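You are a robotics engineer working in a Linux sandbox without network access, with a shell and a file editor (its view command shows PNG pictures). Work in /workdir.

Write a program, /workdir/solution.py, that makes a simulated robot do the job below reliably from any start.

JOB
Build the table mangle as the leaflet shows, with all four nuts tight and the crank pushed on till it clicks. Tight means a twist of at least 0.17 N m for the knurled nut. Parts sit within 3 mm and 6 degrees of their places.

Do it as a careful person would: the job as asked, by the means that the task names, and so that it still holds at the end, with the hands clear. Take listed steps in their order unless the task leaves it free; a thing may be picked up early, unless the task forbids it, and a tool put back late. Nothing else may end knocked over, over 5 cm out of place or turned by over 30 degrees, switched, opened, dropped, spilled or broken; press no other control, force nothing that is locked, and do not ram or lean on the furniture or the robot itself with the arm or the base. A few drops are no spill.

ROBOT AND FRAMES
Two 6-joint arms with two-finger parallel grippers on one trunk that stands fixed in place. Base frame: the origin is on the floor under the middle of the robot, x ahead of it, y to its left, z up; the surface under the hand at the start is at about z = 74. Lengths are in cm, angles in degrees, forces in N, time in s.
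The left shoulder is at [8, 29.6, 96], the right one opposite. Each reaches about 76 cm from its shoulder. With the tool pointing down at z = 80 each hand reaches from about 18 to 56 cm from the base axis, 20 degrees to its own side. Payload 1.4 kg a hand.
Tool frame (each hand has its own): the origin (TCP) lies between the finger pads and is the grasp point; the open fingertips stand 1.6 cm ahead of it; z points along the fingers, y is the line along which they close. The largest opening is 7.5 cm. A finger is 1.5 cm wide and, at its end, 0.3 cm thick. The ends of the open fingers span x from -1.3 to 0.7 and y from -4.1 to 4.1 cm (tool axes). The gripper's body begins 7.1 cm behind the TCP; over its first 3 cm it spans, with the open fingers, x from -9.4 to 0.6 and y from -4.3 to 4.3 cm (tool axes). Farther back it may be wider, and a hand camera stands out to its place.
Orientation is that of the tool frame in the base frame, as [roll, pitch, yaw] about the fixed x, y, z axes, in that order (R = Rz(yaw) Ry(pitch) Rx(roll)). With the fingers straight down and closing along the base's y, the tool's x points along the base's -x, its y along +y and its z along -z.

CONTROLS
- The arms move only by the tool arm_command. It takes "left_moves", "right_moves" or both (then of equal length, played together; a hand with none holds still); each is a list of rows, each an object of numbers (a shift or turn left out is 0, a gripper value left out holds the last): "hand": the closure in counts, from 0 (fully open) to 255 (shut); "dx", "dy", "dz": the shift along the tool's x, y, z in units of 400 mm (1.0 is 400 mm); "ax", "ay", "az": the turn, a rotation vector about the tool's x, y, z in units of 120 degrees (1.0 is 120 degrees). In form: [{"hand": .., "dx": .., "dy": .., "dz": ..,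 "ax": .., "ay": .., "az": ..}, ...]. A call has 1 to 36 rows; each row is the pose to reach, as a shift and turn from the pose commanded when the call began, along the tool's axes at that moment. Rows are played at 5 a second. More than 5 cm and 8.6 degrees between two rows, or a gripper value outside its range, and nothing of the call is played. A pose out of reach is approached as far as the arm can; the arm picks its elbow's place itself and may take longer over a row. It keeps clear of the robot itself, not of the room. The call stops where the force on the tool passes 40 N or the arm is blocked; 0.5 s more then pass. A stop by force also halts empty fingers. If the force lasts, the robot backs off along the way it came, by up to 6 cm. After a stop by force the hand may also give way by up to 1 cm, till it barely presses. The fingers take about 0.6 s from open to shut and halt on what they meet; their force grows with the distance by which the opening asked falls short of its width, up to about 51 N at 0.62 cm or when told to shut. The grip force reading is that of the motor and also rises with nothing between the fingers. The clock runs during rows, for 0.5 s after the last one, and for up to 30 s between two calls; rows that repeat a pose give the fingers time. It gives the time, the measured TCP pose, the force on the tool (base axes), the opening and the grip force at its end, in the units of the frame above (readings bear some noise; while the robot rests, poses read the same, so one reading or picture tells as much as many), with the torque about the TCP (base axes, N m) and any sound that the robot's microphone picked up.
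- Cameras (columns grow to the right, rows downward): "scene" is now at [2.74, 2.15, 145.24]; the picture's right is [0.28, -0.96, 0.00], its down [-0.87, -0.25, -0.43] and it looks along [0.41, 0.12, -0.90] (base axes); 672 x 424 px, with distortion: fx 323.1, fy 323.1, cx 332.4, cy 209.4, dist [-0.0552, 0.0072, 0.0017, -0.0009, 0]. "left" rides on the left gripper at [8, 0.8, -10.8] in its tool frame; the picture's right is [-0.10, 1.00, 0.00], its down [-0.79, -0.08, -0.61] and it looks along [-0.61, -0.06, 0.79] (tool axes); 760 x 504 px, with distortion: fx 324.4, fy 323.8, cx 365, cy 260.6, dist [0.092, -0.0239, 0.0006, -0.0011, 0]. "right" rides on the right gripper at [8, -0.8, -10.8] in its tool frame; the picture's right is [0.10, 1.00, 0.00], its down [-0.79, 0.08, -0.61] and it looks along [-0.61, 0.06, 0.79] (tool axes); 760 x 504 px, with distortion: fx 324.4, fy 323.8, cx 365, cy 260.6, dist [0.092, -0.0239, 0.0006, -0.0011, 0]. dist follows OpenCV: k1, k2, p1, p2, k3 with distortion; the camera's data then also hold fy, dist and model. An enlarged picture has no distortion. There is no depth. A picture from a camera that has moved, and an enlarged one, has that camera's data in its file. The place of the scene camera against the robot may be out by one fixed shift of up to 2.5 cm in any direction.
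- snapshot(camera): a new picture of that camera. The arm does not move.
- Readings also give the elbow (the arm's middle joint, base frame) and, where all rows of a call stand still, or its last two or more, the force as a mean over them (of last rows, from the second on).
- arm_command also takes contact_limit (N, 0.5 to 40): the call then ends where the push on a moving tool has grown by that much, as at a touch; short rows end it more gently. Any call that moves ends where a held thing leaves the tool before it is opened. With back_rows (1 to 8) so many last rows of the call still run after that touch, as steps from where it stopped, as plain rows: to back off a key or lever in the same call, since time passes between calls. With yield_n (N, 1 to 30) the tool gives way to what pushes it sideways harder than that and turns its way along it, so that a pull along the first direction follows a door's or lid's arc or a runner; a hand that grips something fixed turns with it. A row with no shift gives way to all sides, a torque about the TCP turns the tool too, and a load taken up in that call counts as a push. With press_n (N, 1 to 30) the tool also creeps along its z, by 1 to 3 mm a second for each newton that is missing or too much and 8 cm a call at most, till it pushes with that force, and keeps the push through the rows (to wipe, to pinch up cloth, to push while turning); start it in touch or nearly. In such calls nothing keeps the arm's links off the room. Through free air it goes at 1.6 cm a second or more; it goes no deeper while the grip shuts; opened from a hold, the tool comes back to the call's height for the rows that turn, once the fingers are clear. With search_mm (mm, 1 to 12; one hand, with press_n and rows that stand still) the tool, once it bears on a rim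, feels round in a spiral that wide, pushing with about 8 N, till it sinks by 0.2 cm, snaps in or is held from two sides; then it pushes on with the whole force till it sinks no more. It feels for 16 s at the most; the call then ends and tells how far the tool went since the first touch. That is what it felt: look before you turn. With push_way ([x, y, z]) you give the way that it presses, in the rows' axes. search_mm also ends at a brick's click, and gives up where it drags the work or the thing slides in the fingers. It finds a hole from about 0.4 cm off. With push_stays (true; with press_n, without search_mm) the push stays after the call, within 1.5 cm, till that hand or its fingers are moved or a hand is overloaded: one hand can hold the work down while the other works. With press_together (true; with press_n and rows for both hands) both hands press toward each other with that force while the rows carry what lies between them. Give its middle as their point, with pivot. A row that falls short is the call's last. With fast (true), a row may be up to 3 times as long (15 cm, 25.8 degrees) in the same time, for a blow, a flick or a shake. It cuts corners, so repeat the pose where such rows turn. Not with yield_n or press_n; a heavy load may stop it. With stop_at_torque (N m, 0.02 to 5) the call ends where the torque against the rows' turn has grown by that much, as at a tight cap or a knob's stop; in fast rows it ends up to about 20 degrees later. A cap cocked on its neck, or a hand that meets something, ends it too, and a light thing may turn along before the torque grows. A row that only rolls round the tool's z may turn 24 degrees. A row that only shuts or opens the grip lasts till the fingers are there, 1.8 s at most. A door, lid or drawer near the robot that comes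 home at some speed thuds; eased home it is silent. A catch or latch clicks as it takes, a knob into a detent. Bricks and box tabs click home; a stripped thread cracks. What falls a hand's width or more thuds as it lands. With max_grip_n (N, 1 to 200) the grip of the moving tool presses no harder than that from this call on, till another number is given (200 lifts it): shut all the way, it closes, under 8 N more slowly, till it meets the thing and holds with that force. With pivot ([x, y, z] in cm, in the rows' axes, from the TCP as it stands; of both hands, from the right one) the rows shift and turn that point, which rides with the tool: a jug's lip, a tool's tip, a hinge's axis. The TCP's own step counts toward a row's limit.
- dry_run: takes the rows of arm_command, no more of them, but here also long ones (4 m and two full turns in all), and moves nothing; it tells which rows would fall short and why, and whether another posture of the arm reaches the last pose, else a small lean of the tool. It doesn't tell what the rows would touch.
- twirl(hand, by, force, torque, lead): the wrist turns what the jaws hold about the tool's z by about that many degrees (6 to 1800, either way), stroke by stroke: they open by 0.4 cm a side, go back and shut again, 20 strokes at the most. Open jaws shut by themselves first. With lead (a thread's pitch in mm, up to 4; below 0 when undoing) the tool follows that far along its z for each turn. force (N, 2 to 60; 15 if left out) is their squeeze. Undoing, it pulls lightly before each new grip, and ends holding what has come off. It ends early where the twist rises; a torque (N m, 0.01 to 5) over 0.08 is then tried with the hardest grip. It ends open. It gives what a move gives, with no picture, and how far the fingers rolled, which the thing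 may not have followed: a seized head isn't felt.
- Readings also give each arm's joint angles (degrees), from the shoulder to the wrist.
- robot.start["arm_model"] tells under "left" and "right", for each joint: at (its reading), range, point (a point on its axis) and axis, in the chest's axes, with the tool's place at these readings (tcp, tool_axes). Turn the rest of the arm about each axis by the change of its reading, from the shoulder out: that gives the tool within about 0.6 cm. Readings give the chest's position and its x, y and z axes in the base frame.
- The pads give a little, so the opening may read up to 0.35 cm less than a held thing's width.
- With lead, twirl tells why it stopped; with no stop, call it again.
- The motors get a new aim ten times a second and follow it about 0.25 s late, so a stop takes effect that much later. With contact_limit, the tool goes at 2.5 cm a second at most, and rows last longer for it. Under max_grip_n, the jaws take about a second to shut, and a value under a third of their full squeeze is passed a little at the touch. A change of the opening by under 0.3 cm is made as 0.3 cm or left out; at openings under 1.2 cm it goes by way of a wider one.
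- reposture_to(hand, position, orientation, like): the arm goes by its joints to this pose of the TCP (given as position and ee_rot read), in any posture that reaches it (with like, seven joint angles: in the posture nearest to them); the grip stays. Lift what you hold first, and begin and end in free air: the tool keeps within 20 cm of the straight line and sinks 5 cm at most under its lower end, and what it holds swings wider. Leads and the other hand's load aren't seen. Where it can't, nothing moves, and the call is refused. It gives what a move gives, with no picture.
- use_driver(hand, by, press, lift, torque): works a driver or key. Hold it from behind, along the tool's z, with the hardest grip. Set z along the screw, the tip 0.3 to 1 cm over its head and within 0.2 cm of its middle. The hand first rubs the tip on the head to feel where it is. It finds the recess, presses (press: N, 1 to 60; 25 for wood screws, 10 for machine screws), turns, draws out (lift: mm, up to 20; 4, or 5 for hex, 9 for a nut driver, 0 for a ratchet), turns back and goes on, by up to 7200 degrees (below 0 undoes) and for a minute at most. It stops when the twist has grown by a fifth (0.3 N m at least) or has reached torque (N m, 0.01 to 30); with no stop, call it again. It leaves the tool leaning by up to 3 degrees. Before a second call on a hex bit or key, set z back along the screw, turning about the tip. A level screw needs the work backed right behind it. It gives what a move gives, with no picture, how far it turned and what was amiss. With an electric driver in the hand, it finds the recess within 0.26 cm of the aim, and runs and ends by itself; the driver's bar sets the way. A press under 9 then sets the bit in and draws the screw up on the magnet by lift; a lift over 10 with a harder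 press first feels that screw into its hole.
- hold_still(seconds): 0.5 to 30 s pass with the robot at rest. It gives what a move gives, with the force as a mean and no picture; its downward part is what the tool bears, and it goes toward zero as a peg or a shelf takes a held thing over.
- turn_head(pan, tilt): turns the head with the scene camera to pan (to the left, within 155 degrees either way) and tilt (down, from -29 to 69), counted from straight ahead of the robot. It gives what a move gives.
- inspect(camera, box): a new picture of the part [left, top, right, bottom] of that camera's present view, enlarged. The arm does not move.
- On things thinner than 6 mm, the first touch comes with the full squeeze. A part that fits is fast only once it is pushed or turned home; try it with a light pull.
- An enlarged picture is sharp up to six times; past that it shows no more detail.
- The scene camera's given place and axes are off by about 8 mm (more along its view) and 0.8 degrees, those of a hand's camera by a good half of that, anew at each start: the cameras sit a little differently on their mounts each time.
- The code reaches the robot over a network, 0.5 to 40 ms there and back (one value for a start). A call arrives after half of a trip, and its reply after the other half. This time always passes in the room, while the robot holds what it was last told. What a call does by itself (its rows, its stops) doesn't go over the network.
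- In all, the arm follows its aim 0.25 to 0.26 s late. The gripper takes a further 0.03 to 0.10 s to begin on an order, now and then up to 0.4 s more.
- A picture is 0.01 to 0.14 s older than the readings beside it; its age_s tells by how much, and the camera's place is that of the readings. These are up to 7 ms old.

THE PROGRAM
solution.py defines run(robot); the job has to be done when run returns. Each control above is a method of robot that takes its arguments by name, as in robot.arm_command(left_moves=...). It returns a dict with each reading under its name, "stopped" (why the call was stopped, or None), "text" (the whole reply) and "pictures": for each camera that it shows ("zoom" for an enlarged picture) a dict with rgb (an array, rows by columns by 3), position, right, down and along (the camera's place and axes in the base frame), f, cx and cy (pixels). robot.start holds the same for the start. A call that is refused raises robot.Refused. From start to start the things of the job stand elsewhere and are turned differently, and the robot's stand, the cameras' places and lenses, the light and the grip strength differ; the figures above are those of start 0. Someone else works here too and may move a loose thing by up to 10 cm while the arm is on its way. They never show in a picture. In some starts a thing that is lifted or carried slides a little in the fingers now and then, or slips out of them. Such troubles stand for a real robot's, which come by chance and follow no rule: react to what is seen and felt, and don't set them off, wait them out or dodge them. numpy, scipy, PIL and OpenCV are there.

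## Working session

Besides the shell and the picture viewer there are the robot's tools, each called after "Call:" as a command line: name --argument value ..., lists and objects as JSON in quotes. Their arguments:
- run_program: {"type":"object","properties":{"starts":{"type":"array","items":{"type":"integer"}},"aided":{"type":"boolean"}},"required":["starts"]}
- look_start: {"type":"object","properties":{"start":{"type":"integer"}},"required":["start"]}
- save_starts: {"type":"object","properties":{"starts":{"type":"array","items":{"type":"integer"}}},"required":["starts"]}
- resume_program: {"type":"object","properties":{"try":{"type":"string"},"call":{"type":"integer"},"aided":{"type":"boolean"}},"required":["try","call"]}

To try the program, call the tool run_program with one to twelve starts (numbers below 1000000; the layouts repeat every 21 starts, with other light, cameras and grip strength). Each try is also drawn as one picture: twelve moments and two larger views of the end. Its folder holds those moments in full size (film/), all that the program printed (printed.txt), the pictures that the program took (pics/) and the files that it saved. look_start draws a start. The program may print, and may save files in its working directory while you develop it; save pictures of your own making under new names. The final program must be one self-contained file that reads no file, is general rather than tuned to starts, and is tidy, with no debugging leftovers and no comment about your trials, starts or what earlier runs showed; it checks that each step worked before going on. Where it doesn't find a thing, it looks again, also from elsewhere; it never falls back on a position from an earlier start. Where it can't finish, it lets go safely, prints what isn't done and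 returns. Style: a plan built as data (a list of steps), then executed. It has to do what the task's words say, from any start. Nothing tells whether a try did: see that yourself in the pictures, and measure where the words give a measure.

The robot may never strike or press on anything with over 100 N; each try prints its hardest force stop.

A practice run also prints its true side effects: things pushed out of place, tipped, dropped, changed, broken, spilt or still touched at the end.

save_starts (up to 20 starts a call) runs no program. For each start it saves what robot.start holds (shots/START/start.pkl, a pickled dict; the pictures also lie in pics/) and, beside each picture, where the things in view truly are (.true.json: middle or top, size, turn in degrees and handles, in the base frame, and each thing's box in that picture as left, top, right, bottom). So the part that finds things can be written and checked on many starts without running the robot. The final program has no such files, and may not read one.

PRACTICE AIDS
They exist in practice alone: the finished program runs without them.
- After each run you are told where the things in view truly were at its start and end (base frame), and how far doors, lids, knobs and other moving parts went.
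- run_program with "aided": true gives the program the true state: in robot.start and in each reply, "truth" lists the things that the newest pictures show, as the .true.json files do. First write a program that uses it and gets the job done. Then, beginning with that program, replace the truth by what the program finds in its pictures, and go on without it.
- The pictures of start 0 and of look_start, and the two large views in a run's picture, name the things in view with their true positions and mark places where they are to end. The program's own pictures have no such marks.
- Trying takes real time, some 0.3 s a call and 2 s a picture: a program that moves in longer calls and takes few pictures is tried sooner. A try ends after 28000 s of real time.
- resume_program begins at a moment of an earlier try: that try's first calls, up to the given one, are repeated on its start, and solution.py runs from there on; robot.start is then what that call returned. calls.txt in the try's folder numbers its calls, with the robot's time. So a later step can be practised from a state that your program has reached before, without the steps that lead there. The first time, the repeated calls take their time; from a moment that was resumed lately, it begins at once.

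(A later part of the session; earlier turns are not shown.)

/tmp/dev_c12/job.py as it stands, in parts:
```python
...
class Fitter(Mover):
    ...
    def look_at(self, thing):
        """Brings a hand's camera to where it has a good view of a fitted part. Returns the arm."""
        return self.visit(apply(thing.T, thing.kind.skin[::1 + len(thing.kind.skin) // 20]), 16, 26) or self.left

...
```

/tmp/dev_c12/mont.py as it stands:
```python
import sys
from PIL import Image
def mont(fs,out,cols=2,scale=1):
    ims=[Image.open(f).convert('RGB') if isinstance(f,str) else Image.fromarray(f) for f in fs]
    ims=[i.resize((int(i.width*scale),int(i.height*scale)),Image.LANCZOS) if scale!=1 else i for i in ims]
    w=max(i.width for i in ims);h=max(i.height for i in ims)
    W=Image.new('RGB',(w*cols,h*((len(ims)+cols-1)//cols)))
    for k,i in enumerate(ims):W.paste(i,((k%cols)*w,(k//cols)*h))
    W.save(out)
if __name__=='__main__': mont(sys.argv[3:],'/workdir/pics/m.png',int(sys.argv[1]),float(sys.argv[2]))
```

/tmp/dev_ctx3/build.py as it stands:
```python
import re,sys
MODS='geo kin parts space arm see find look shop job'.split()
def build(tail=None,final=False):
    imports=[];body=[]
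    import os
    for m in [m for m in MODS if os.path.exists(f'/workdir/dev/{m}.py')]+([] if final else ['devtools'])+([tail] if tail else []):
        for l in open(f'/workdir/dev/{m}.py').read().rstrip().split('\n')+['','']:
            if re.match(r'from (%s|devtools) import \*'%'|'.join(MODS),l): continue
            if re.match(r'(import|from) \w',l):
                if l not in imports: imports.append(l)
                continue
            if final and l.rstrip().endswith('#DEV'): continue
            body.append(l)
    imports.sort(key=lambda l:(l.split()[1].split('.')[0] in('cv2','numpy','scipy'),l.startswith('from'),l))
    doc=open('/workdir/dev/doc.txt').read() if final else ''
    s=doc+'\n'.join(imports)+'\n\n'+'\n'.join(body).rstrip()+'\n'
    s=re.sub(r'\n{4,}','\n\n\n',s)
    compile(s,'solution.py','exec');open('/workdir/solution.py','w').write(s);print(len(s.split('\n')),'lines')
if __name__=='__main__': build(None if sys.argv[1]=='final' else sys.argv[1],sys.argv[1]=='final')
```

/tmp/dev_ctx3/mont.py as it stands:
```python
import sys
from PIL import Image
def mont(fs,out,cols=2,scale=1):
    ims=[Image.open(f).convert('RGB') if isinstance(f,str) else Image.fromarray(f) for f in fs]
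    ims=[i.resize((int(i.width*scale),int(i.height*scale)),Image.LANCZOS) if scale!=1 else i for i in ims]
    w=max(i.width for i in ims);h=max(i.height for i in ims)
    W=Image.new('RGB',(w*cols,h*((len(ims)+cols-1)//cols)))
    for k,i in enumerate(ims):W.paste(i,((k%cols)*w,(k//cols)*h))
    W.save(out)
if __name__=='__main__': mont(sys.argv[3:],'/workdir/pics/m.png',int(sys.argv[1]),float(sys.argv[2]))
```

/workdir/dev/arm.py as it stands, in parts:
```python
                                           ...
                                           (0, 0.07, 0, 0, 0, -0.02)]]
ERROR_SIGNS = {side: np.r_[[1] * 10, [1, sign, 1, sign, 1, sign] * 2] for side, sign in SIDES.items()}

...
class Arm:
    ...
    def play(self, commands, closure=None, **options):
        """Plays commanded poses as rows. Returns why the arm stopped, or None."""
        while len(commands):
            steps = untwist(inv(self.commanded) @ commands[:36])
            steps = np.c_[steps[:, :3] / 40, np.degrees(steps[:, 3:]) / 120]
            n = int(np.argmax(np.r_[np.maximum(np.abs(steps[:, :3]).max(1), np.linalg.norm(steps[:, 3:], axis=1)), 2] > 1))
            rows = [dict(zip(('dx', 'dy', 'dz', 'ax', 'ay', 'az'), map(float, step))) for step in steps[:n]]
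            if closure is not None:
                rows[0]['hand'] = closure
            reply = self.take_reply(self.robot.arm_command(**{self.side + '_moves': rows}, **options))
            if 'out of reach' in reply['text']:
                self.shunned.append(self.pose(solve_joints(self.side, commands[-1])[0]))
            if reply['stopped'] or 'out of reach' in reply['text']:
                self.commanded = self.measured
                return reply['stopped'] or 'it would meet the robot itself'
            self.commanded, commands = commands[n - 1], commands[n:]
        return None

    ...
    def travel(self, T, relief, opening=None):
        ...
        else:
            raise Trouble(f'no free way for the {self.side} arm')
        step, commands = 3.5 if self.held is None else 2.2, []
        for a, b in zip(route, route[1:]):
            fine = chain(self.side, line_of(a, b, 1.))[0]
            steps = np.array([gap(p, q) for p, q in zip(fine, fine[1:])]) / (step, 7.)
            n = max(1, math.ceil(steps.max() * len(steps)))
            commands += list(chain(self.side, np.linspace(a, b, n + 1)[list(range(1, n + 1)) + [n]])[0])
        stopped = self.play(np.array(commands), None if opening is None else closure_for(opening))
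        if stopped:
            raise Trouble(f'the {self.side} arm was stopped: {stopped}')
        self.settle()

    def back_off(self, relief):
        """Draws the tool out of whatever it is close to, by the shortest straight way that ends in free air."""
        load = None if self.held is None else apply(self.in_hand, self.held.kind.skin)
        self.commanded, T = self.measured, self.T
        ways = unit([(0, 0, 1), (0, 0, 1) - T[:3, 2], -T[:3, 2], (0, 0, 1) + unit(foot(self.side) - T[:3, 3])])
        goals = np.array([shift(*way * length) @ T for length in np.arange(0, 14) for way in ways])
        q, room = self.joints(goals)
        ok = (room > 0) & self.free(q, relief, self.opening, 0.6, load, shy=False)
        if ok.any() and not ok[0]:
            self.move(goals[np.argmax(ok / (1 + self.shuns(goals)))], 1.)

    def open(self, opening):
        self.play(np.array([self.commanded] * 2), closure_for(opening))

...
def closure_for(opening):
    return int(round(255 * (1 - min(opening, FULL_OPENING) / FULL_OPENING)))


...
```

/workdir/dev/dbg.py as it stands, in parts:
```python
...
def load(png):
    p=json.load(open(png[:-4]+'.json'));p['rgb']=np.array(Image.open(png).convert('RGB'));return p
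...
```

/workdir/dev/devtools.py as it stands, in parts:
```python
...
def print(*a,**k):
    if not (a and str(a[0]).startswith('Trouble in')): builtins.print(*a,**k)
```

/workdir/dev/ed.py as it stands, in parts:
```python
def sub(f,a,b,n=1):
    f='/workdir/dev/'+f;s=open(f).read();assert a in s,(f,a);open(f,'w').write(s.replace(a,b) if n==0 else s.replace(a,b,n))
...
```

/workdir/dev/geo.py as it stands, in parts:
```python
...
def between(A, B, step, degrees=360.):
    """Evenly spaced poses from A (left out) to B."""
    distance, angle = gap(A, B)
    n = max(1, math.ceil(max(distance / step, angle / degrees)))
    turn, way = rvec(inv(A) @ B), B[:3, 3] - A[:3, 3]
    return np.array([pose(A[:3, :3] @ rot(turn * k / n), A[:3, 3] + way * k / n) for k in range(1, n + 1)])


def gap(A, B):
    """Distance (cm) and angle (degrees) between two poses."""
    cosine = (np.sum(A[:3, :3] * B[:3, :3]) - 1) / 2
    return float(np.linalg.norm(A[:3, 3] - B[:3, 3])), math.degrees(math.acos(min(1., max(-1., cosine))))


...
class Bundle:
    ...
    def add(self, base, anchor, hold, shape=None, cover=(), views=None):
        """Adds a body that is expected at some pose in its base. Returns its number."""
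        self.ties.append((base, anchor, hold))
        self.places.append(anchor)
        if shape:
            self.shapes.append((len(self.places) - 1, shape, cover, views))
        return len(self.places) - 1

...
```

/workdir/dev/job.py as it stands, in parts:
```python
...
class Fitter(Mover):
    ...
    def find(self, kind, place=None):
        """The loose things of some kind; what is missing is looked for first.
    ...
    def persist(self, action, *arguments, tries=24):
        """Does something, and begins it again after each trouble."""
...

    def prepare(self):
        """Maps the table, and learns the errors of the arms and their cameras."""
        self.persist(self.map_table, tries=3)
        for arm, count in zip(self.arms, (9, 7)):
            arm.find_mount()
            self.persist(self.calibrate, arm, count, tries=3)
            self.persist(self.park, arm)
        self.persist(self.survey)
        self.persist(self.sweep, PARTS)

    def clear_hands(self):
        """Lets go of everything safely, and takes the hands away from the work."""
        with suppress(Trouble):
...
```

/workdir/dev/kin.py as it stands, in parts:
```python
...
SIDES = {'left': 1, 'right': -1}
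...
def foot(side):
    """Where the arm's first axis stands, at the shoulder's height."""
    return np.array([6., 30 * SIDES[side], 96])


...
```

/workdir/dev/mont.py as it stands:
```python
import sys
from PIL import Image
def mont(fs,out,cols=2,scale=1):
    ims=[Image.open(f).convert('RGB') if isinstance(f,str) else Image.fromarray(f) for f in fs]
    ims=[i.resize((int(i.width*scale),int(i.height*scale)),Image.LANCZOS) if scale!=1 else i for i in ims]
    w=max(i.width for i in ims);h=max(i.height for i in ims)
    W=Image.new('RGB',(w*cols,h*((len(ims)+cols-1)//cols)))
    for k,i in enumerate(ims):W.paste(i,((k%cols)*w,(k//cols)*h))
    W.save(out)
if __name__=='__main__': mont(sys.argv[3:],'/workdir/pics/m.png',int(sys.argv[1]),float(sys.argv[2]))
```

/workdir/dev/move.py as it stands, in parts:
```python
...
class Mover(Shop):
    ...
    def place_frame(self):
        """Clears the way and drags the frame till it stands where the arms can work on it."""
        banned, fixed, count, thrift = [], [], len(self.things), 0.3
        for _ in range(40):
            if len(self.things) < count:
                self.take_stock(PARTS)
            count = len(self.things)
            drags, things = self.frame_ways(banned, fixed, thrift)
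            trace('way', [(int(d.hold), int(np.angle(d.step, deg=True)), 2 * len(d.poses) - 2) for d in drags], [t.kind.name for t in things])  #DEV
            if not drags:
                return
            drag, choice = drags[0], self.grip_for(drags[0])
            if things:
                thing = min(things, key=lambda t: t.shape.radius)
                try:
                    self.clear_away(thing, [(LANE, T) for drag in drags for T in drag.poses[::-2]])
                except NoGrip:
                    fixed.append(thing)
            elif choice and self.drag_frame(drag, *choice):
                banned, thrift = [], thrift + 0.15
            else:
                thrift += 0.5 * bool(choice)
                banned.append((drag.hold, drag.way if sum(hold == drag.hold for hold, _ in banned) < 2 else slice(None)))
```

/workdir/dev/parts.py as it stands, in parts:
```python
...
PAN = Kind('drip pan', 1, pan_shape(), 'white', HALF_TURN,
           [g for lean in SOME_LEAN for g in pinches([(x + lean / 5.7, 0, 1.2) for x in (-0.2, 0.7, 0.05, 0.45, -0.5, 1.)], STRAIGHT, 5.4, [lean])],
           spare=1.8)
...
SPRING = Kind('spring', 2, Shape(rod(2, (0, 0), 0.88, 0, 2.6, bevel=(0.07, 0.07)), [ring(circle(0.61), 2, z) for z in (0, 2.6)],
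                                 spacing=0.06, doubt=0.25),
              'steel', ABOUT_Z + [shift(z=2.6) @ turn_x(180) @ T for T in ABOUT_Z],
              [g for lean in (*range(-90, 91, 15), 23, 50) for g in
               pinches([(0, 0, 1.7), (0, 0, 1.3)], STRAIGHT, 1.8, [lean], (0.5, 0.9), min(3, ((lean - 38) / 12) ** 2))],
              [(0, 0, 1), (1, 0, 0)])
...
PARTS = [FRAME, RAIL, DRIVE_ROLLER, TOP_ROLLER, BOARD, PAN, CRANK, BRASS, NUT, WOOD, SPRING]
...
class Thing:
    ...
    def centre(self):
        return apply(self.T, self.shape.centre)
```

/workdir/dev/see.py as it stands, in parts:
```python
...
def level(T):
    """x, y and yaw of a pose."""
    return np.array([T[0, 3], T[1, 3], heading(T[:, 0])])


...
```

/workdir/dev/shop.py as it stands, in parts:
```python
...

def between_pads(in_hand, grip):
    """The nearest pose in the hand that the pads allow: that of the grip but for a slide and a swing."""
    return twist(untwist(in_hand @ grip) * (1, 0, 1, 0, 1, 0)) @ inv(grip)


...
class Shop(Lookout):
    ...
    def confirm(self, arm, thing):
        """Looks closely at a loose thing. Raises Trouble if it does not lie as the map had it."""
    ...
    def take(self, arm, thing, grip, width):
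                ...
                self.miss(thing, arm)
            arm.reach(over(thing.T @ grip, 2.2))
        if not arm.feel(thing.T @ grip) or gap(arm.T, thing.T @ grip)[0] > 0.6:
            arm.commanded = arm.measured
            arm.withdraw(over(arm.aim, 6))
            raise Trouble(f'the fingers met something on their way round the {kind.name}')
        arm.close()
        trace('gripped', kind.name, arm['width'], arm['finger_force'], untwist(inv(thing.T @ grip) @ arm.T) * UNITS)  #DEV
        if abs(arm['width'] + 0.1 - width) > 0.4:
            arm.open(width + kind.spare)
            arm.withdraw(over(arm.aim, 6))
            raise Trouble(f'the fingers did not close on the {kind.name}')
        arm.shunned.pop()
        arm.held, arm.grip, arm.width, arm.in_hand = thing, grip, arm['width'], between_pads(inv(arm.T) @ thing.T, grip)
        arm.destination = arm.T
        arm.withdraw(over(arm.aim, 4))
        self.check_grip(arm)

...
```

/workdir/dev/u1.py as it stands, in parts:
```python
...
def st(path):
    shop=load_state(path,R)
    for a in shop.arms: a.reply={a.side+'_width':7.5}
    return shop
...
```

View /workdir/pics/m.png

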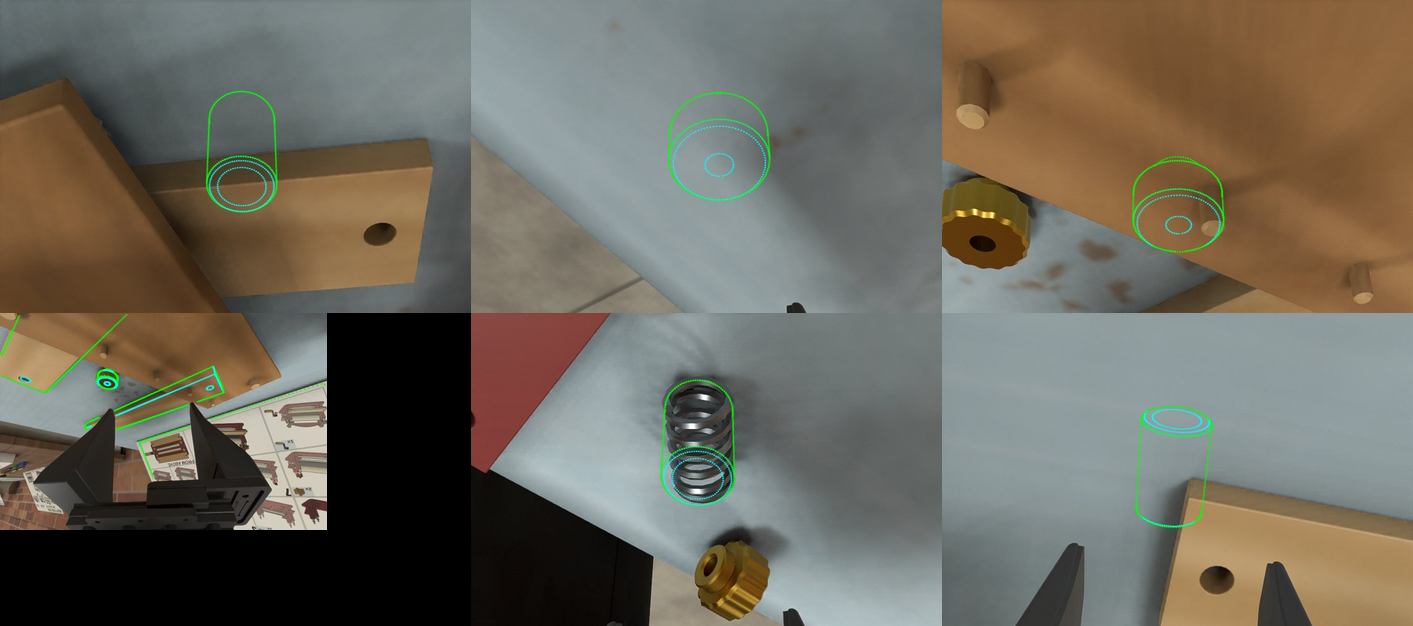

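```bash
cd /workdir; grep -h 'gripped spring' runs/05[2-4]*/log.txt | cut -c1-110 | head -40; cd dev; export PYTHONPATH=.:$PYTHONPATH; cat u5.py; cat > t_q.py <<'E'
from u5 import *
s=st('054_start101/state_map.pkl')
for t in s.things: print(t.kind.name, t.centre.round(1), round(getattr(t,'score',0) or 0,2))
s=st('054_start79/state_8.pkl')
print()
for t in s.things: print(t.kind.name, t.centre.round(1), level(t.T).round(0))
E
python3 t_q.py; grep -n -A12 '^SPRING\|^TRAY\|^RACK' parts.py | cut -c1-200 | head -40;  rm -f ../pics/m.png; D=../runs/054_start79/dbg; python3 mont.py 3 0.62 $D/172.jpg $D/173.jpg $D/174.jpg $D/175.jpg ../runs/054_start101/dbg/018.jpg ../runs/054_start101/dbg/034.jpg
```

```text
c699 gripped spring 1.65 59.70 [-0.03 0.02 0.09 0.04 -0.01 0.34]
c714 gripped spring 1.55 60.00 [0.01 0.08 0.00 -0.25 0.18 -0.02]
c1061 gripped spring 1.52 59.90 [-0.13 0.03 0.14 0.19 -0.29 0.32]
c1112 gripped spring 1.65 60.50 [-0.12 -0.08 -0.11 -0.01 -0.03 0.01]
c570 gripped spring 1.56 58.30 [0.03 -0.14 -0.04 0.10 0.01 0.03]
c631 gripped spring 1.55 57.90 [-0.12 0.07 0.02 -0.43 -0.03 -0.17]
c490 gripped spring 1.66 53.10 [-0.03 0.06 0.04 0.00 -0.09 0.02]
c524 gripped spring 2.02 52.90 [0.14 0.01 0.07 0.23 0.21 -0.11]
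c774 gripped spring 1.64 50.60 [0.05 0.10 0.00 -0.02 -0.03 -0.03]
c814 gripped spring 1.64 51.00 [0.07 -0.04 0.07 0.04 -0.07 -0.05]
c919 gripped spring 1.55 50.30 [-0.01 0.53 0.07 -1.13 0.12 0.63]
c260 gripped spring 1.56 59.40 [-0.11 0.06 -0.03 -0.02 -0.22 -0.16]
c719 gripped spring 1.54 58.90 [0.03 0.03 0.13 0.02 0.11 -0.05]
c753 gripped spring 1.56 58.60 [-0.11 -0.06 0.03 -0.17 0.13 -0.22]
c546 gripped spring 1.63 55.50 [-0.07 0.03 0.02 0.28 0.01 -0.01]
c625 gripped spring 1.62 56.00 [-0.05 -0.10 -0.09 0.04 0.08 -0.04]
c571 gripped spring 1.63 55.70 [0.10 0.12 0.18 -0.08 -0.07 -0.21]
c612 gripped spring 1.63 56.30 [-0.04 -0.17 -0.05 0.00 0.09 -0.00]
c706 gripped spring 1.56 55.80 [-0.08 0.39 0.02 -1.42 -0.09 0.13]
c119 gripped spring 1.65 50.70 [0.09 0.02 0.10 -0.32 -0.02 -0.36]
c573 gripped spring 1.55 51.20 [-0.06 0.12 0.22 0.04 -0.13 0.04]
c609 gripped spring 1.62 51.60 [0.05 0.01 -0.01 -0.25 -0.17 -0.15]
c629 gripped spring 1.64 50.50 [-0.02 0.03 0.15 -0.09 -0.09 0.03]
c699 gripped spring 1.62 55.60 [-0.02 -0.01 -0.01 -0.12 0.11 0.24]
c732 gripped spring 1.65 55.80 [-0.09 0.01 0.06 -0.00 0.24 0.09]
c559 gripped spring 1.62 57.90 [-0.05 0.09 0.06 -0.04 0.02 -0.14]
c592 gripped spring 1.62 57.90 [-0.05 -0.02 -0.03 -0.02 -0.14 -0.06]
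c501 gripped spring 1.55 59.80 [0.01 0.08 -0.02 0.03 0.12 -0.06]
c836 gripped spring 1.55 59.90 [0.01 0.07 0.19 -0.28 -0.14 -0.12]
c869 gripped spring 1.55 60.20 [-0.00 -0.10 0.02 0.13 -0.26 -0.19]
c913 gripped spring 1.55 60.30 [0.02 0.07 0.01 0.04 -0.03 0.01]
c641 gripped spring 1.63 51.10 [0.10 -0.06 -0.03 -0.01 -0.02 -0.08]
c675 gripped spring 1.63 51.00 [-0.08 -0.01 -0.12 -0.15 0.12 -0.11]
c798 gripped spring 1.63 51.70 [-0.02 0.07 0.07 -0.01 -0.11 0.11]
c583 gripped spring 1.61 51.30 [0.01 0.06 0.09 0.21 0.03 0.27]
c621 gripped spring 1.62 50.90 [-0.11 0.02 -0.01 0.09 -0.29 0.00]
c771 gripped spring 1.55 50.40 [-0.03 0.33 -0.10 -0.99 -0.05 -0.06]
c123 gripped spring 1.62 60.20 [-0.00 0.05 -0.16 0.18 -0.04 0.02]
c796 gripped spring 1.63 59.80 [0.01 -0.00 0.16 -0.10 -0.04 0.03]
c849 gripped spring 1.62 60.40 [0.07 -0.17 -0.12 -0.13 -0.18 0.27]
from u1 import *
def draw(shop,drags=(),k=4):
    img=np.full((150*k,110*k,3),255,np.uint8)
    P=lambda X:np.round(np.c_[(X[:,0]+10)*k,(100-X[:,1])*k]).astype(np.int32)
    cv2.polylines(img,[P(shop.outline)],True,(0,0,0))
    for so in ROBOT_BODY.solids: cv2.fillConvexPoly(img,cv2.convexHull(P(so.corners)),(150,150,150))
    for t in sorted(shop.things,key=lambda t:t.kind not in FIXTURES):
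        for so in t.shape.solids: cv2.fillConvexPoly(img,cv2.convexHull(P(apply(t.T,so.corners))),(0,0,200) if t.kind is FRAME else (60,120,160) if t.kind in FIXTURES else (0,130,0))
    for d in drags:
        p=apply(d.poses[-1],np.c_[FOOTPRINT.real,FOOTPRINT.imag,0*FOOTPRINT.real]);cv2.polylines(img,[cv2.convexHull(P(p))],True,(255,0,0))
    return img
if __name__=='__main__':
    import move
    out=[]
    for p in ('046_start35/state_map.pkl','046_start35/state_0.pkl','046_start35/state_5.pkl'):
        shop=st(p);d,th=shop.frame_ways([],[],0.3);print([(int(x.hold),int(np.angle(x.step,deg=True)),2*len(x.poses)-2) for x in d],[x.kind.name for x in th],level(d[-1].poses[-1]) if d else None)
        out.append(draw(shop,d))
    cv2.imwrite('../pics/m.png',np.hstack(out))
frame [38.8 54.  84.5] 0.61
leaflet [82.8 39.9 87.1] 0.72
top rail [24.8 41.4 75.9] 0.73
feed board [54.  23.  74.6] 0.77
feed board [64.  32.8 74.6] 0.74
peg board [46.2 15.2 74.5] 0.81
drip pan [ 31.  100.9  75. ] 0.55
crank [-0.3 77.1 75.3] 0.45
brass bearing [51.2 35.4 76.1] 0.73
brass bearing [43.4 16.9 77. ] 0.72
knurled nut [62.1 25.8 74.8] 0.7
knurled nut [73.  13.8 74.8] 0.7
knurled nut [36.6 27.8 74.8] 0.67
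knurled nut [50.4  0.5 74.8] 0.66
wooden bearing [64.3  3.5 75.1] 0.55
wooden bearing [39.8 11.7 75.1] 0.5
spring [57.7  2.7 75.3] 0.5
spring [66.5  9.  75.3] 0.48
top roller [10.9 69.8 77.6] 0.74
drive roller [18.1 64.8 77.4] 0.61
cradle [14.  66.8 74.6] 0

frame [43.1 19.6 84.8] [ 43.  20. -93.]
leaflet [ 79.3 -14.3  87. ] [ 69. -15.   4.]
top rail [25.7 19.9 76. ] [26. 20. 88.]
drive roller [43.  18.3 82.1] [ 43.  20. -93.]
top roller [43.1 19.6 87.1] [ 43.  20. -93.]
cradle [42.6 47.4 74.6] [43. 47. -3.]
feed board [ 39.5 -12.1  74.6] [ 39. -12.  90.]
feed board [ 54.8 -20.6  74.7] [ 55. -21.  88.]
peg board [ 28.4 -12.1  74.5] [ 28. -12.  90.]
drip pan [43.1 19.7 76.3] [ 43.  20. -93.]
crank [51.1 61.8 75.3] [46. 65.  2.]
brass bearing [42.4  7.2 89.6] [ 42.   7. -93.]
knurled nut [ 47.  -12.   74.8] [ 47. -12.  -2.]
knurled nut [ 25.  -13.3  75.7] [ 25. -13.   1.]
knurled nut [ 29.5 -32.8  74.8] [ 29. -33.  -4.]
knurled nut [ 45.6 -17.6  74.8] [ 46. -18.  -3.]
brass bearing [43.8 32.1 89.6] [ 44.  32. -93.]
wooden bearing [43.8 32.1 80.7] [ 44.  32. -93.]
spring [ 26.8 -22.6  76.2] [ 27. -23.  -0.]
spring [36.  -3.5 75.3] [36. -4.  0.]
wooden bearing [42.4  7.2 80.6] [ 42.   7. -93.]
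154:SPRING = Kind('spring', 2, Shape(rod(2, (0, 0), 0.88, 0, 2.6, bevel=(0.07, 0.07)), [ring(circle(0.61), 2, z) for z in (0, 2.6)],
155-                                 spacing=0.06, doubt=0.25),
156-              'steel', ABOUT_Z + [shift(z=2.6) @ turn_x(180) @ T for T in ABOUT_Z],
157-              [g for lean in (*range(-90, 91, 15), 23, 50) for g in
158-               pinches([(0, 0, 1.7), (0, 0, 1.3)], STRAIGHT, 1.8, [lean], (0.5, 0.9), min(3, ((lean - 38) / 12) ** 2))],
159-              [(0, 0, 1), (1, 0, 0)])
160-RAIL = Kind('top rail', 1, rail_shape(), 'red', HALF_TURN,
161-            pinches([(x, y, 2.7) for x, y in ALONG], STRAIGHT, 1.45, SOME_LEAN))
162-NUT = Kind('knurled nut', 4, nut_shape(), 'brass', ABOUT_Z,
163-           pinches([(0, 0, 1.1)], STRAIGHT, 2.35, (*range(-120, 136, 15), 8, 22, 48.5), (0.6, 0.85)) +
164-           pinches([(0, 0, 0.7), (0, 0, 0.45)], STRAIGHT, 2.35, (*range(150, 226, 15), 229), (0.85,)),
165-           [(0, 0, 1), (0.47, 0, 0.88), (0.75, 0, 0.66), (1, 0, 0), (0, 0, -1)])
166-BOARD = Kind('feed board', 2, board_shape(), 'pine', HALF_TURN,
```

View /workdir/pics/m.png

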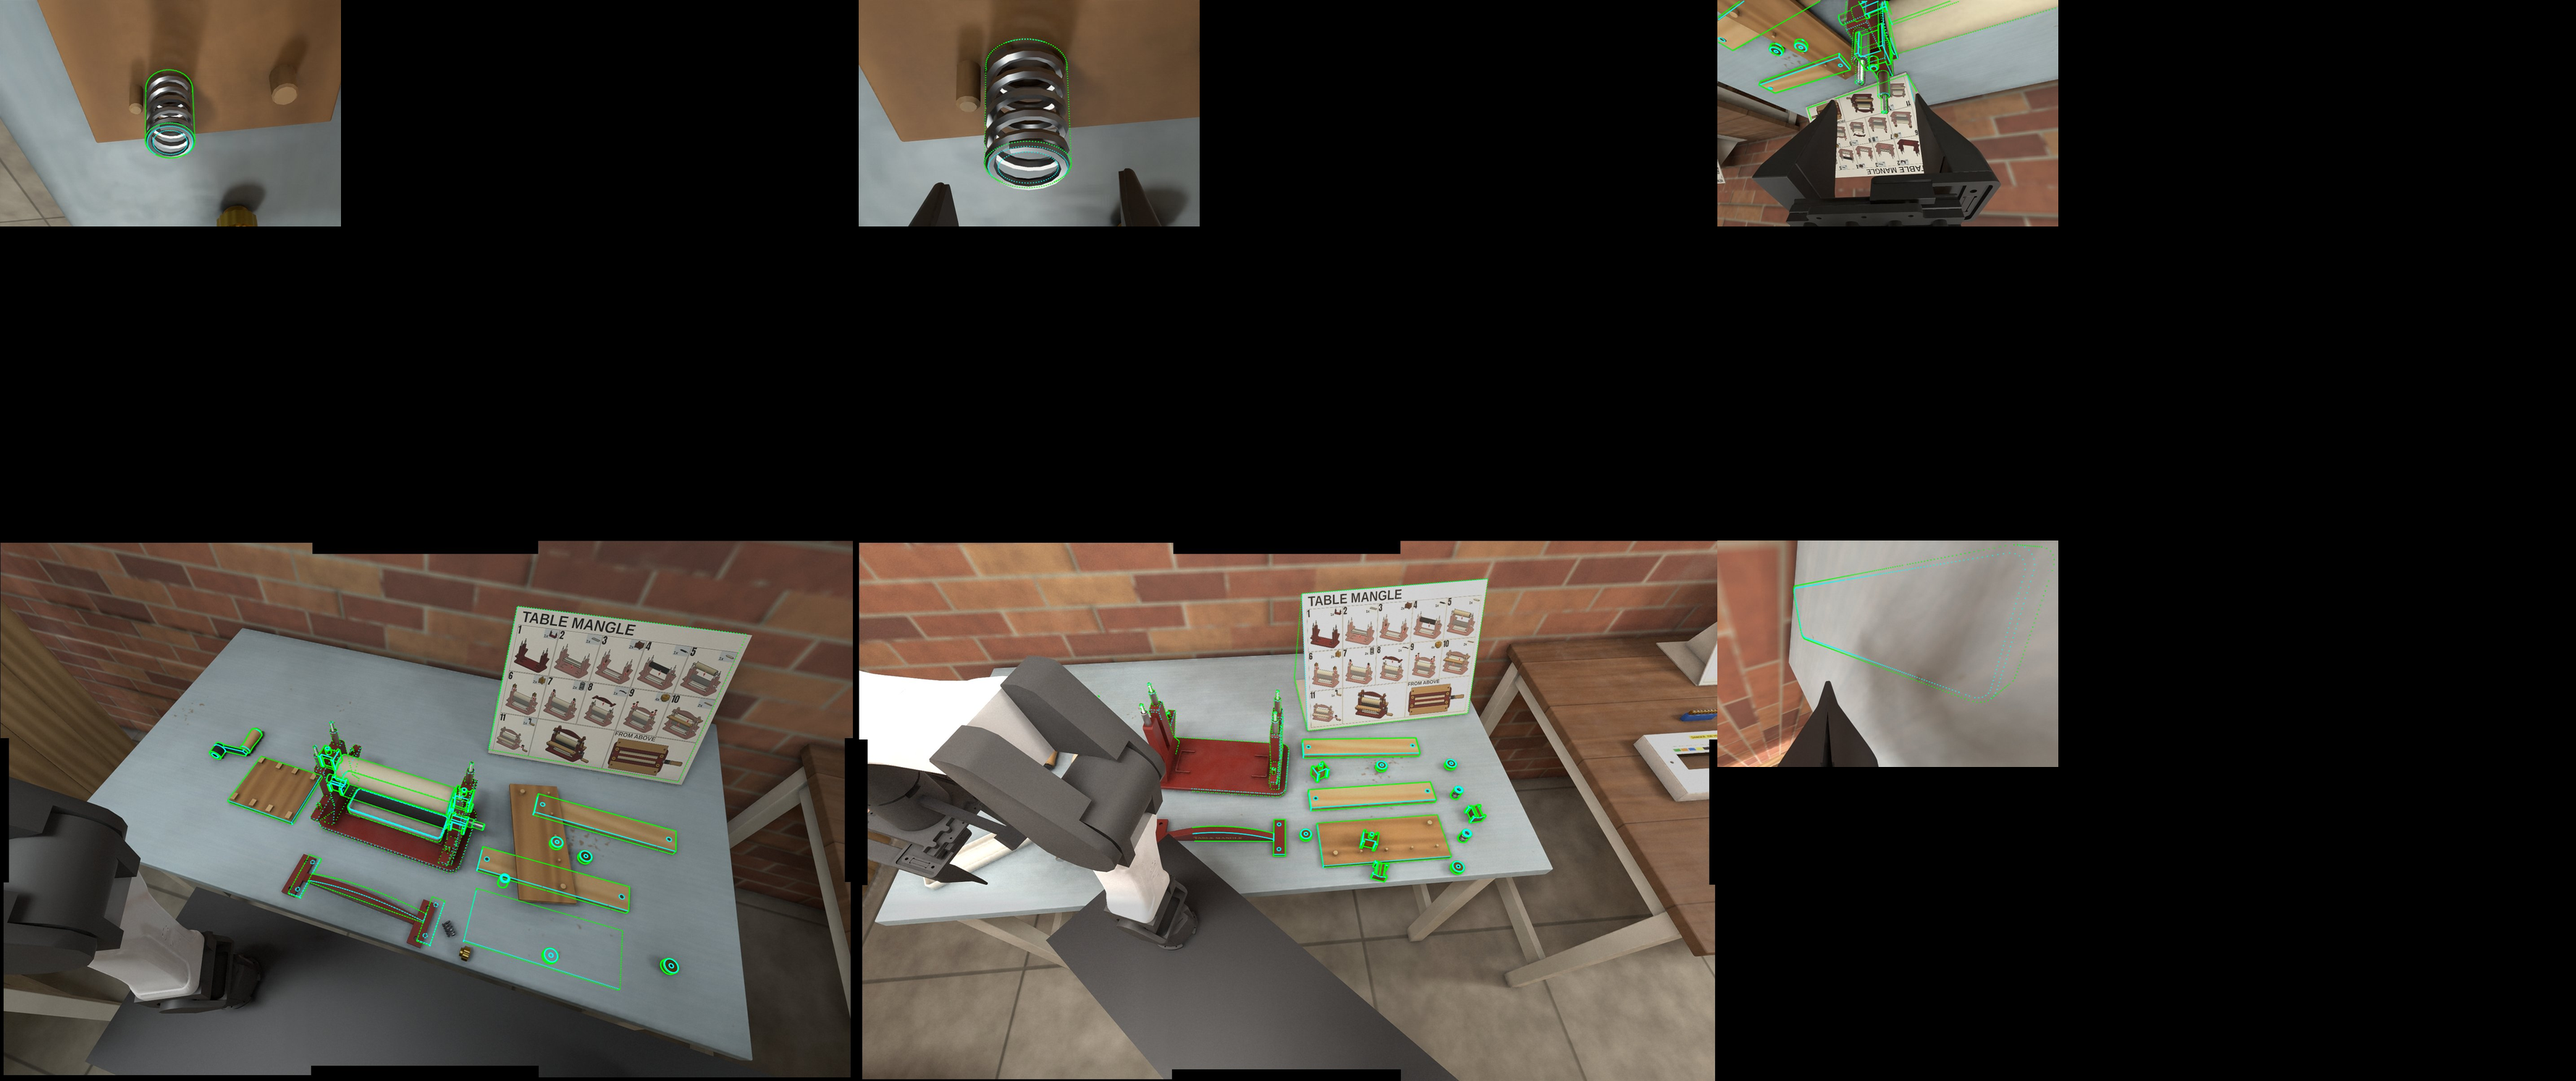

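```bash
cd /workdir; grep -h ' gripped ' runs/0[45]*/log.txt | sed 's/^c[0-9]* gripped //; s/\[.*//' | awk '{w=$(NF-1); $NF=""; $(NF-1)=""; printf "%s %.1f\n",$0,w}' | sort | uniq -c | awk '{printf "%s; ", $0}' | sed 's/  */ /g'; echo; cd dev; export PYTHONPATH=.:$PYTHONPATH; sed -n '/def find_large/,/^    def /p;/def screen/,/^    def /p;/def map_table/,/^    def /p' find.py look.py; cat > t_q.py <<'E'
from u5 import *
import glob,json
for k in PARTS: print(k.name,np.unique(k.widths))
D={}
for f in glob.glob('../shots/*/pics/*scene*.true.json'):
    j=json.load(open(f)); j=j if isinstance(j,list) else j.get('things',j)
    for t in j:
        p=np.array(t.get('middle') or t.get('top'))[:2]
        D.setdefault(t['name'].rstrip(' 0123456789'),set()).add(round(min(np.linalg.norm(p-foot(s)[:2]) for s in SIDES)))
for k,v in D.items(): print(k,sorted(v)[-5:])
E
python3 t_q.py
```

```text
 14 brass bearing 2.7; 8 brass bearing 2.8; 116 brass bearing 2.9; 120 crank 2.5; 25 drip pan 5.4; 50 drip pan 5.5; 8 drive roller 4.9; 35 drive roller 5.0; 133 feed board 4.7; 2 feed board 4.8; 209 knurled nut 2.2; 2 knurled nut 2.3; 9 spring 1.5; 96 spring 1.6; 5 spring 1.7; 2 spring 2.0; 87 top rail 1.6; 40 top roller 5.0; 10 wooden bearing 2.7; 2 wooden bearing 2.8; 119 wooden bearing 2.9; 
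    def screen(self, scan, *without):
        """Hides the known things in a scan, but for the flat ones that others may lie on."""
        for thing in self.things:
            flat = thing.kind in (BOARD, PEG_BOARD) and thing.place is None or thing.kind is PAN and self.dropped
            if thing not in without and not flat and not (thing.kind is CRADLE and self.missing(ROLLERS)):
                shape = FRAME_SIDES if thing.kind is FRAME and self.dropped else thing.shape
                scan.hide(shape, thing.T, 0.25 * scan.scale(thing.centre))

    def find_large(self, scan, kind, height=0.1):
    def find_large(self, scan, kind, height=0.1):
        """Adds the missing things of one kind that a scan shows."""
        step = 1.4 if kind is LEAFLET else 0.7
        spots = table_grid(step).reshape(-1, 3)
        spots = spots[(inset(self.outline, spots) > (-1 if kind is PAN else -3)) & (self.ground(spots)[:, 2] < TABLE + 1.3)]
        uv = scan.view.project(spots + (0, 0, 1 if kind is FRAME else kind.shape.centre[2]))
        reach = 3 * scan.scale(scan.view.on_plane(scan.view.size / 2, TABLE)) if kind in (CRANK, RAIL) else 3
        painted = cv2.morphologyEx((scan.paint(kind.paint) & ~scan.hidden).astype(np.uint8), cv2.MORPH_OPEN, disc(2.5))
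        spots = spots[(lookup(cv2.dilate(painted, np.ones((int(2 * reach),) * 2)), uv) > 0) & scan.view.inside(uv, -100)]
        if kind in ROLLERS:
            spots = spots + (0, 0, ON_CRADLE)
        found = scan.best(kind, spots, 0.7 * step, 7 + kind.count, height=height) if len(spots) else []
        trace('large', kind.name, *[t.score for t in found[:4]])  #DEV
        for thing in found:
            apart = all(np.linalg.norm(thing.centre - t.centre) > 4 for t in self.things if t.kind is not CRADLE)
            if self.missing([kind]) and self.believable(thing) and apart and not self.clashes(thing):
                self.things.append(thing)
                if kind not in (BOARD, PEG_BOARD):
                    scan.hide(thing.shape, thing.T, 0.25 * scan.scale(thing.centre))
        rollers = [t.T for t in self.of_kind(*ROLLERS) if t.place is None]
        if len(rollers) == 2 and gap(*rollers)[0] < 12 and self.missing([CRADLE]):
            middle = np.mean(rollers, 0)[:3, 3]
            self.things.append(Thing(CRADLE, on_table([middle[0], middle[1], heading(rollers[0][:, 0])])))
            scan.hide(CRADLE.shape, self.things[-1].T, 0.8 * scan.scale(middle))

    def landings(self, kind, spot, n=12000):
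    def map_table(self):
        """Finds the table and the large things on it with the scene camera."""
        for arm in self.arms:
            self.park(arm)
        ahead = heading(self.robot.start['pictures']['scene']['along'])
        for pan in (ahead, 20., 45., -5.):
            self.robot.turn_head(pan=float(pan), tilt=58.)
            view = self.scene_view(shade=1.5)
            cover, view.cover, self.things = view.cover, [], []
            scan = Scan(view, TABLE_MIDDLE)
            self.outline, self.scene_tint = scan.table(), scan.white[1:]
            for kind in (FRAME, LEAFLET, BOARD, PEG_BOARD, RAIL):
                self.find_large(scan, kind, 1.5)
            if self.of_kind(FRAME):
                break
        else:
            self.things = []
            raise Trouble('the frame is not to be seen')
        for _ in range(2):
            T = true_level(view, self.things) @ inv(view.T)
            self.carry(T)
            view.T = T @ view.T
        self.things, scan = [], Scan(view, TABLE_MIDDLE)
        for kind in (FRAME, LEAFLET):
            self.find_large(scan, kind)
        scan.hide_all(cover[1:])
        self.outline = rectangle_round(scan.table())
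        scan.keep_to(self.outline)
        for kind in LARGE:
            self.find_large(scan, kind)
        self.outline = rectangle_round(self.outline, *(apply(t.T, t.shape.corners)[:, :2] for t in self.of_kind(RAIL, PEG_BOARD)))
        trace('map', *[t.kind.name for t in self.things], view=view, items=[(t.shape, t.T) for t in self.things])  #DEV
        if not self.of_kind(FRAME):
            self.things = []
            raise Trouble('the frame is not to be seen')

    def take_in(self, scan, enlarge, farthest):
frame [1.6 2.  3.1]
top rail [1.45]
drive roller [5.]
top roller [5.]
feed board [4.8]
drip pan [5.4]
crank [2.3]
brass bearing [2.8 3. ]
knurled nut [2.35]
wooden bearing [2.8 3. ]
spring [1.8]Traceback (most recent call last):
  File "/workdir/dev/t_q.py", line 8, in <module>
    p=np.array(t.get('middle') or t.get('top'))[:2]
      ~~~~~~~~~~~~~~~~~~~~~~~~~~~~~~~~~~~~~~~~~^^^^
IndexError: too many indices for array: array is 0-dimensional, but 1 were indexed
```

```bash
cd /workdir/dev; export PYTHONPATH=.:$PYTHONPATH; sed -n '/def believable/,/^    def /p' find.py; python3 - <<'E'
import glob,json,numpy as np
fs=glob.glob('../shots/*/pics/*scene*.true.json')
j=json.load(open(fs[0])); j=j if isinstance(j,list) else j.get('things',j); print(len(fs),str(j[1])[:400])
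D={}
for f in fs:
    j=json.load(open(f)); j=j if isinstance(j,list) else j.get('things',j)
    for t in j:
        p=next((v for k,v in t.items() if isinstance(v,list) and len(v)==3),None)
        if p is None: continue
        p=np.array(p)[:2]
        D.setdefault(t['name'].rstrip(' 0123456789'),set()).add(round(min(np.linalg.norm(p-(8,s*29.6)) for s in (1,-1))))
for k,v in D.items(): print(k,sorted(v)[-5:])
E
grep -h 'large drip' ../runs/054_start101/log.txt | head -8;  grep -h 'gripped spring 2\|gripped spring 1.7' ../runs/0[45]*/log.txt; cd ..; W=150 ./L 052_start58 515 545 ' (sided|room|rest|side|rock|stroke|lower|ERR|small|drag|frame) ' | head; grep -l 'gripped spring 2.02' runs/*/log.txt
```

```text
    def believable(self, thing):
        """Whether a find is good enough.

        It has to be better where finds of its kind have come to nothing, and while a thing like it is missing as well."""
        count = sum(t.kind is thing.kind and np.linalg.norm(t.centre - thing.centre) < 1 + t.shape.radius for t in self.ghosts)
        return thing.score > 0.3 + 0.08 * max(0, count - 1) + 0.14 * (thing.kind in PLAIN and len(self.missing(PLAIN)) > 1)

    def clashes(self, thing):
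20 {'name': 'drip pan', 'centre': [48.2, 43.6, 75.0], 'size': [20.0, 5.5, 2.0], 'yaw': 11.0, 'tilt': 0, 'foot_top_z': [74.0, 76.0], 'box': [217, 171, 248, 202]}
mangle frame [50, 52, 54, 56, 58]
drip pan [51, 52, 55, 57, 63]
drive roller [45, 46, 47, 48, 53]
top roller [45, 46, 49, 51, 54]
wooden bearing [56, 57, 59, 62, 64]
brass bearing [56, 57, 59, 60, 63]
coil spring [50, 57, 61, 62, 66]
feed board [52, 53, 55, 56, 57]
top rail [29, 30, 31, 32, 33]
knurled nut [54, 55, 59, 62, 67]
c17 large drip pan 0.55 0.55 0.55 0.55
c213 large drip pan 0.34 0.00 0.00 0.00
c230 large drip pan 0.31 0.00 0.00 0.00
c246 large drip pan 0.33 0.31 0.00 0.00
c249 large drip pan 0.82 0.65 0.61 0.31
c273 large drip pan 0.00 0.00 0.00 0.00
c276 large drip pan 0.68 0.63 0.52 0.27
c297 large drip pan 0.29 0.00 0.00 0.00
c524 gripped spring 2.02 52.90 [0.14 0.01 0.07 0.23 0.21 -0.11]
c483 gripped spring 2.04 52.70 [-0.04 0.15 -0.07 -0.09 0.14 -0.09]
c515   TRUE coil spring [12.63 .20 17.80] -146.00 tilt 2 [16.50 19.10]
c516 STATE 9 t=796 real=1230 cpu=193 MB=450
c516 STEP 10 fit spring
c516 legs spring 1 3.88 left leans 23.00 22.82 [26.78 -22.53 76.21] [43.74 32.21 90.30]
c519 refine spring .53 [-.02 .15 -.01] .03 #192
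c519 confirm spring .42 1.00 spring .36 2.60
c522 refine spring .28 [0 0 .01] .01 #193
c524 gripped spring 2.02 52.90 [.14 .01 .07 .23 .21 -.11]
c530 held spring .50 [-.21 0 .01 -.02 -.21 0] #194
c531 align spring 4.85 .27 [-.25 .49 4.76 .39 -.32 .27] 
runs/052_start58/log.txt
```

```bash
cd /workdir/dev; export PYTHONPATH=.:$PYTHONPATH; for d in ../runs/05[1-4]*; do grep -h 'large drip' $d/log.txt | head -1 | cut -d' ' -f5 ; done | tr '\n' ' '; sed -n '/def look_at/,/^    def /p;/def visit/,/^    def /p' look.py; cat > e_20.py <<'E'
from ed import *
sub('shop.py', """        if abs(arm['width'] + 0.1 - width) > 0.4:
""", """        if not -0.5 < arm['width'] - width < widest_excess(kind):
""")
sub('shop.py', '''def between_pads(''', '''def widest_excess(kind):
    """How much wider than its part a grip may read; beyond that, something else is between the fingers as well."""
    return -0.08 if kind is SPRING else 0.15 if kind.small else 0.3


def between_pads(''')
sub('move.py', "banned, fixed, count, thrift = [], [], len(self.things), 0.3", "banned, fixed, count, thrift = [], [], np.inf, 0.3")
sub('arm.py', """        stopped = self.play(np.array(commands), None if opening is None else closure_for(opening))
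        if stopped:
""", """        outset = self.commanded
        stopped = self.play(np.array(commands), None if opening is None else closure_for(opening))
        if stopped == CUT_SHORT:
            passed = int(np.argmin([np.dot(gap(command, self.measured), (1, 0.3)) for command in commands]))
            self.play(np.concatenate([between(a, b, 2.2, 7.) for way in [[self.measured, *commands[:passed][::-1], outset]]
                                      for a, b in zip(way, way[1:])]))
        if stopped:
""")
sub('arm.py', "return reply['stopped'] or 'it would meet the robot itself'", "return reply['stopped'] or CUT_SHORT")
sub('arm.py', """ERROR_SIGNS = {""", """CUT_SHORT = 'it would meet the robot itself'
ERROR_SIGNS = {""")
E
python3 e_20.py; sed -n '/^def between(/,/^def /p;/^def gap(/,/^def /p' geo.py; grep -n 'self.score\|class Thing' -A1 find.py parts.py space.py | head; cat doc.txt
```

```text
0.71 0.61 0.59 0.38 0.62 0.14 0.69 0.70 0.75 0.78 0.60 0.62 0.52 0.65 0.55 0.56 0.68 0.56 0.76 0.73 0.72     def visit(self, points, near, far, arms=None):
        """Brings a hand's camera to where it looks down on some points. Returns the arm, or None."""
        middle = points.mean(0)
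        for arm in arms or sorted(self.arms, key=lambda a: np.linalg.norm(middle - foot(a.side)) - 8 * (a is self.left)):
            for stretch in (1, 1.6):
                T, q = self.viewpoints(arm, points, near, far * stretch) if arm.held is None else ([], [])
                if len(T):
                    rays = (T @ arm.mount)[:, :3, 3] - middle
                    cost = (np.abs(unit(rays)[:, 2] - 0.82) * 200 + np.linalg.norm(rays, axis=1) * 2 +
                            np.abs(q - arm.q)[:, 3:].max(1) / 4)
                    self.go(arm, T[np.argmin(cost)], FULL_OPENING)
                    return arm
        return None

    def look_at(self, thing):
    def look_at(self, thing):
        """Brings a hand's camera to where it has a good view of a thing. Returns the arm."""
        return self.visit(apply(thing.T, thing.kind.skin[::1 + len(thing.kind.skin) // 20]), 16, 26) or self.left

    def sweep(self, kinds, near=None, looks=10):
def between(A, B, step, degrees=360.):
    """Evenly spaced poses from A (left out) to B."""
    distance, angle = gap(A, B)
    n = max(1, math.ceil(max(distance / step, angle / degrees)))
    turn, way = rvec(inv(A) @ B), B[:3, 3] - A[:3, 3]
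    return np.array([pose(A[:3, :3] @ rot(turn * k / n), A[:3, 3] + way * k / n) for k in range(1, n + 1)])


def gap(A, B):
def gap(A, B):
    """Distance (cm) and angle (degrees) between two poses."""
    cosine = (np.sum(A[:3, :3] * B[:3, :3]) - 1) / 2
    return float(np.linalg.norm(A[:3, 3] - B[:3, 3])), math.degrees(math.acos(min(1., max(-1., cosine))))


def heading(v):
parts.py:184:class Thing:
parts.py-185-    """A thing in the room. A fitted part has a place in the frame's coordinates and moves with it."""
--
parts.py:188:        self.kind, self.shape, self.T, self.score, self.place = kind, kind.shape, T, score, None
parts.py-189-
"""Builds the table mangle of the leaflet with two arms.

The things on the table are found by fitting models of them to the pictures of the scene camera and the hands' cameras.
The same pictures give the errors of the arms. Then the steps of PLAN are done one after another: each part is gripped,
lined up with the frame in the pictures, put in and looked at again. A step that goes wrong is begun anew.

Lengths are in centimetres and angles in degrees unless noted. Poses are 4 x 4 matrices, in the base frame unless noted.
"""grep: ../runs/051_start47/log.txt: No such file or directory
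grep: ../runs/051_start50/log.txt: No such file or directory
grep: ../runs/051_start51/log.txt: No such file or directory
grep: ../runs/051_start52/log.txt: No such file or directory
grep: ../runs/051_start53/log.txt: No such file or directory
grep: ../runs/051_start54/log.txt: No such file or directory
grep: ../runs/051_start59/log.txt: No such file or directory
grep: ../runs/051_start61/log.txt: No such file or directory
grep: ../runs/051_start69/log.txt: No such file or directory
grep: ../runs/051_start81/log.txt: No such file or directory
```

```bash
cd /workdir/dev; export PYTHONPATH=.:$PYTHONPATH; cat > e_20.py <<'E'
from ed import *
sub('arm.py', """            passed = int(np.argmin([np.dot(gap(command, self.measured), (1, 0.3)) for command in commands]))
            self.play(np.concatenate([between(a, b, 2.2, 7.) for way in [[self.measured, *commands[:passed][::-1], outset]]
                                      for a, b in zip(way, way[1:])]))
""", """            self.retrace([outset] + commands)
""")
sub('arm.py', """    def back_off(self, relief):""", '''    def retrace(self, commands):
        """Goes back to the first of some commanded poses, by way of those that the tool has passed."""
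        passed = np.argmin([np.dot(gap(command, self.measured), (1, 0.3)) for command in commands])
        way = [self.commanded] + commands[:max(1, passed)][::-1]
        self.play(np.concatenate([between(a, b, 2.2, 7.) for a, b in zip(way, way[1:])]))

    def back_off(self, relief):''')
sub('job.py', """        self.persist(self.sweep, PARTS)
""", """        self.persist(self.sweep, PARTS)
        with suppress(Trouble):
            self.persist(self.check_pan, tries=4)
""")
sub('job.py', """    def prepare(self):""", '''    def check_pan(self):
        """Makes sure of the pan from close by: it is white, and a patch of light on the table may pass for it."""
        pan = self.find(PAN)[0]
        self.confirm(self.look_at(pan), pan)

    def prepare(self):''')
E
python3 e_20.py; cat e11.py; cat build.py
```

```text
from devtools import *
@guarded
def run(robot):
    shop=Fitter(robot);DEV['shop']=shop
    shop.prepare();save_state(shop,'map')
    do_steps(shop,robot,range(len(PLAN)),14)
    shop.clear_hands()
    if robot.truth: truth(robot,'')
import re,sys
MODS='geo kin parts space arm see find look shop move job'.split()
def build(tail=None,final=False):
    imports=[];body=[]
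    import os
    for m in [m for m in MODS if os.path.exists(f'/workdir/dev/{m}.py')]+([] if final else ['devtools'])+([tail] if tail else []):
        for l in open(f'/workdir/dev/{m}.py').read().rstrip().split('\n')+['','']:
            if re.match(r'from (%s|devtools) import \*'%'|'.join(MODS),l): continue
            if re.match(r'(import|from) \w',l):
                if l not in imports: imports.append(l)
                continue
            if final and l.rstrip().endswith('#DEV'): continue
            body.append(l)
    imports.sort(key=lambda l:(l.split()[1].split('.')[0] in('cv2','numpy','scipy'),l.startswith('from'),l))
    doc=open('/workdir/dev/doc.txt').read() if final else ''
    s=doc+'\n'.join(imports)+'\n\n'+'\n'.join(body).rstrip()+'\n'
    s=re.sub(r'\n{4,}','\n\n\n',s)
    compile(s,'solution.py','exec');open('/workdir/solution.py','w').write(s);print(len(s.split('\n')),'lines')
if __name__=='__main__': build(None if sys.argv[1]=='final' else sys.argv[1],sys.argv[1]=='final')
```

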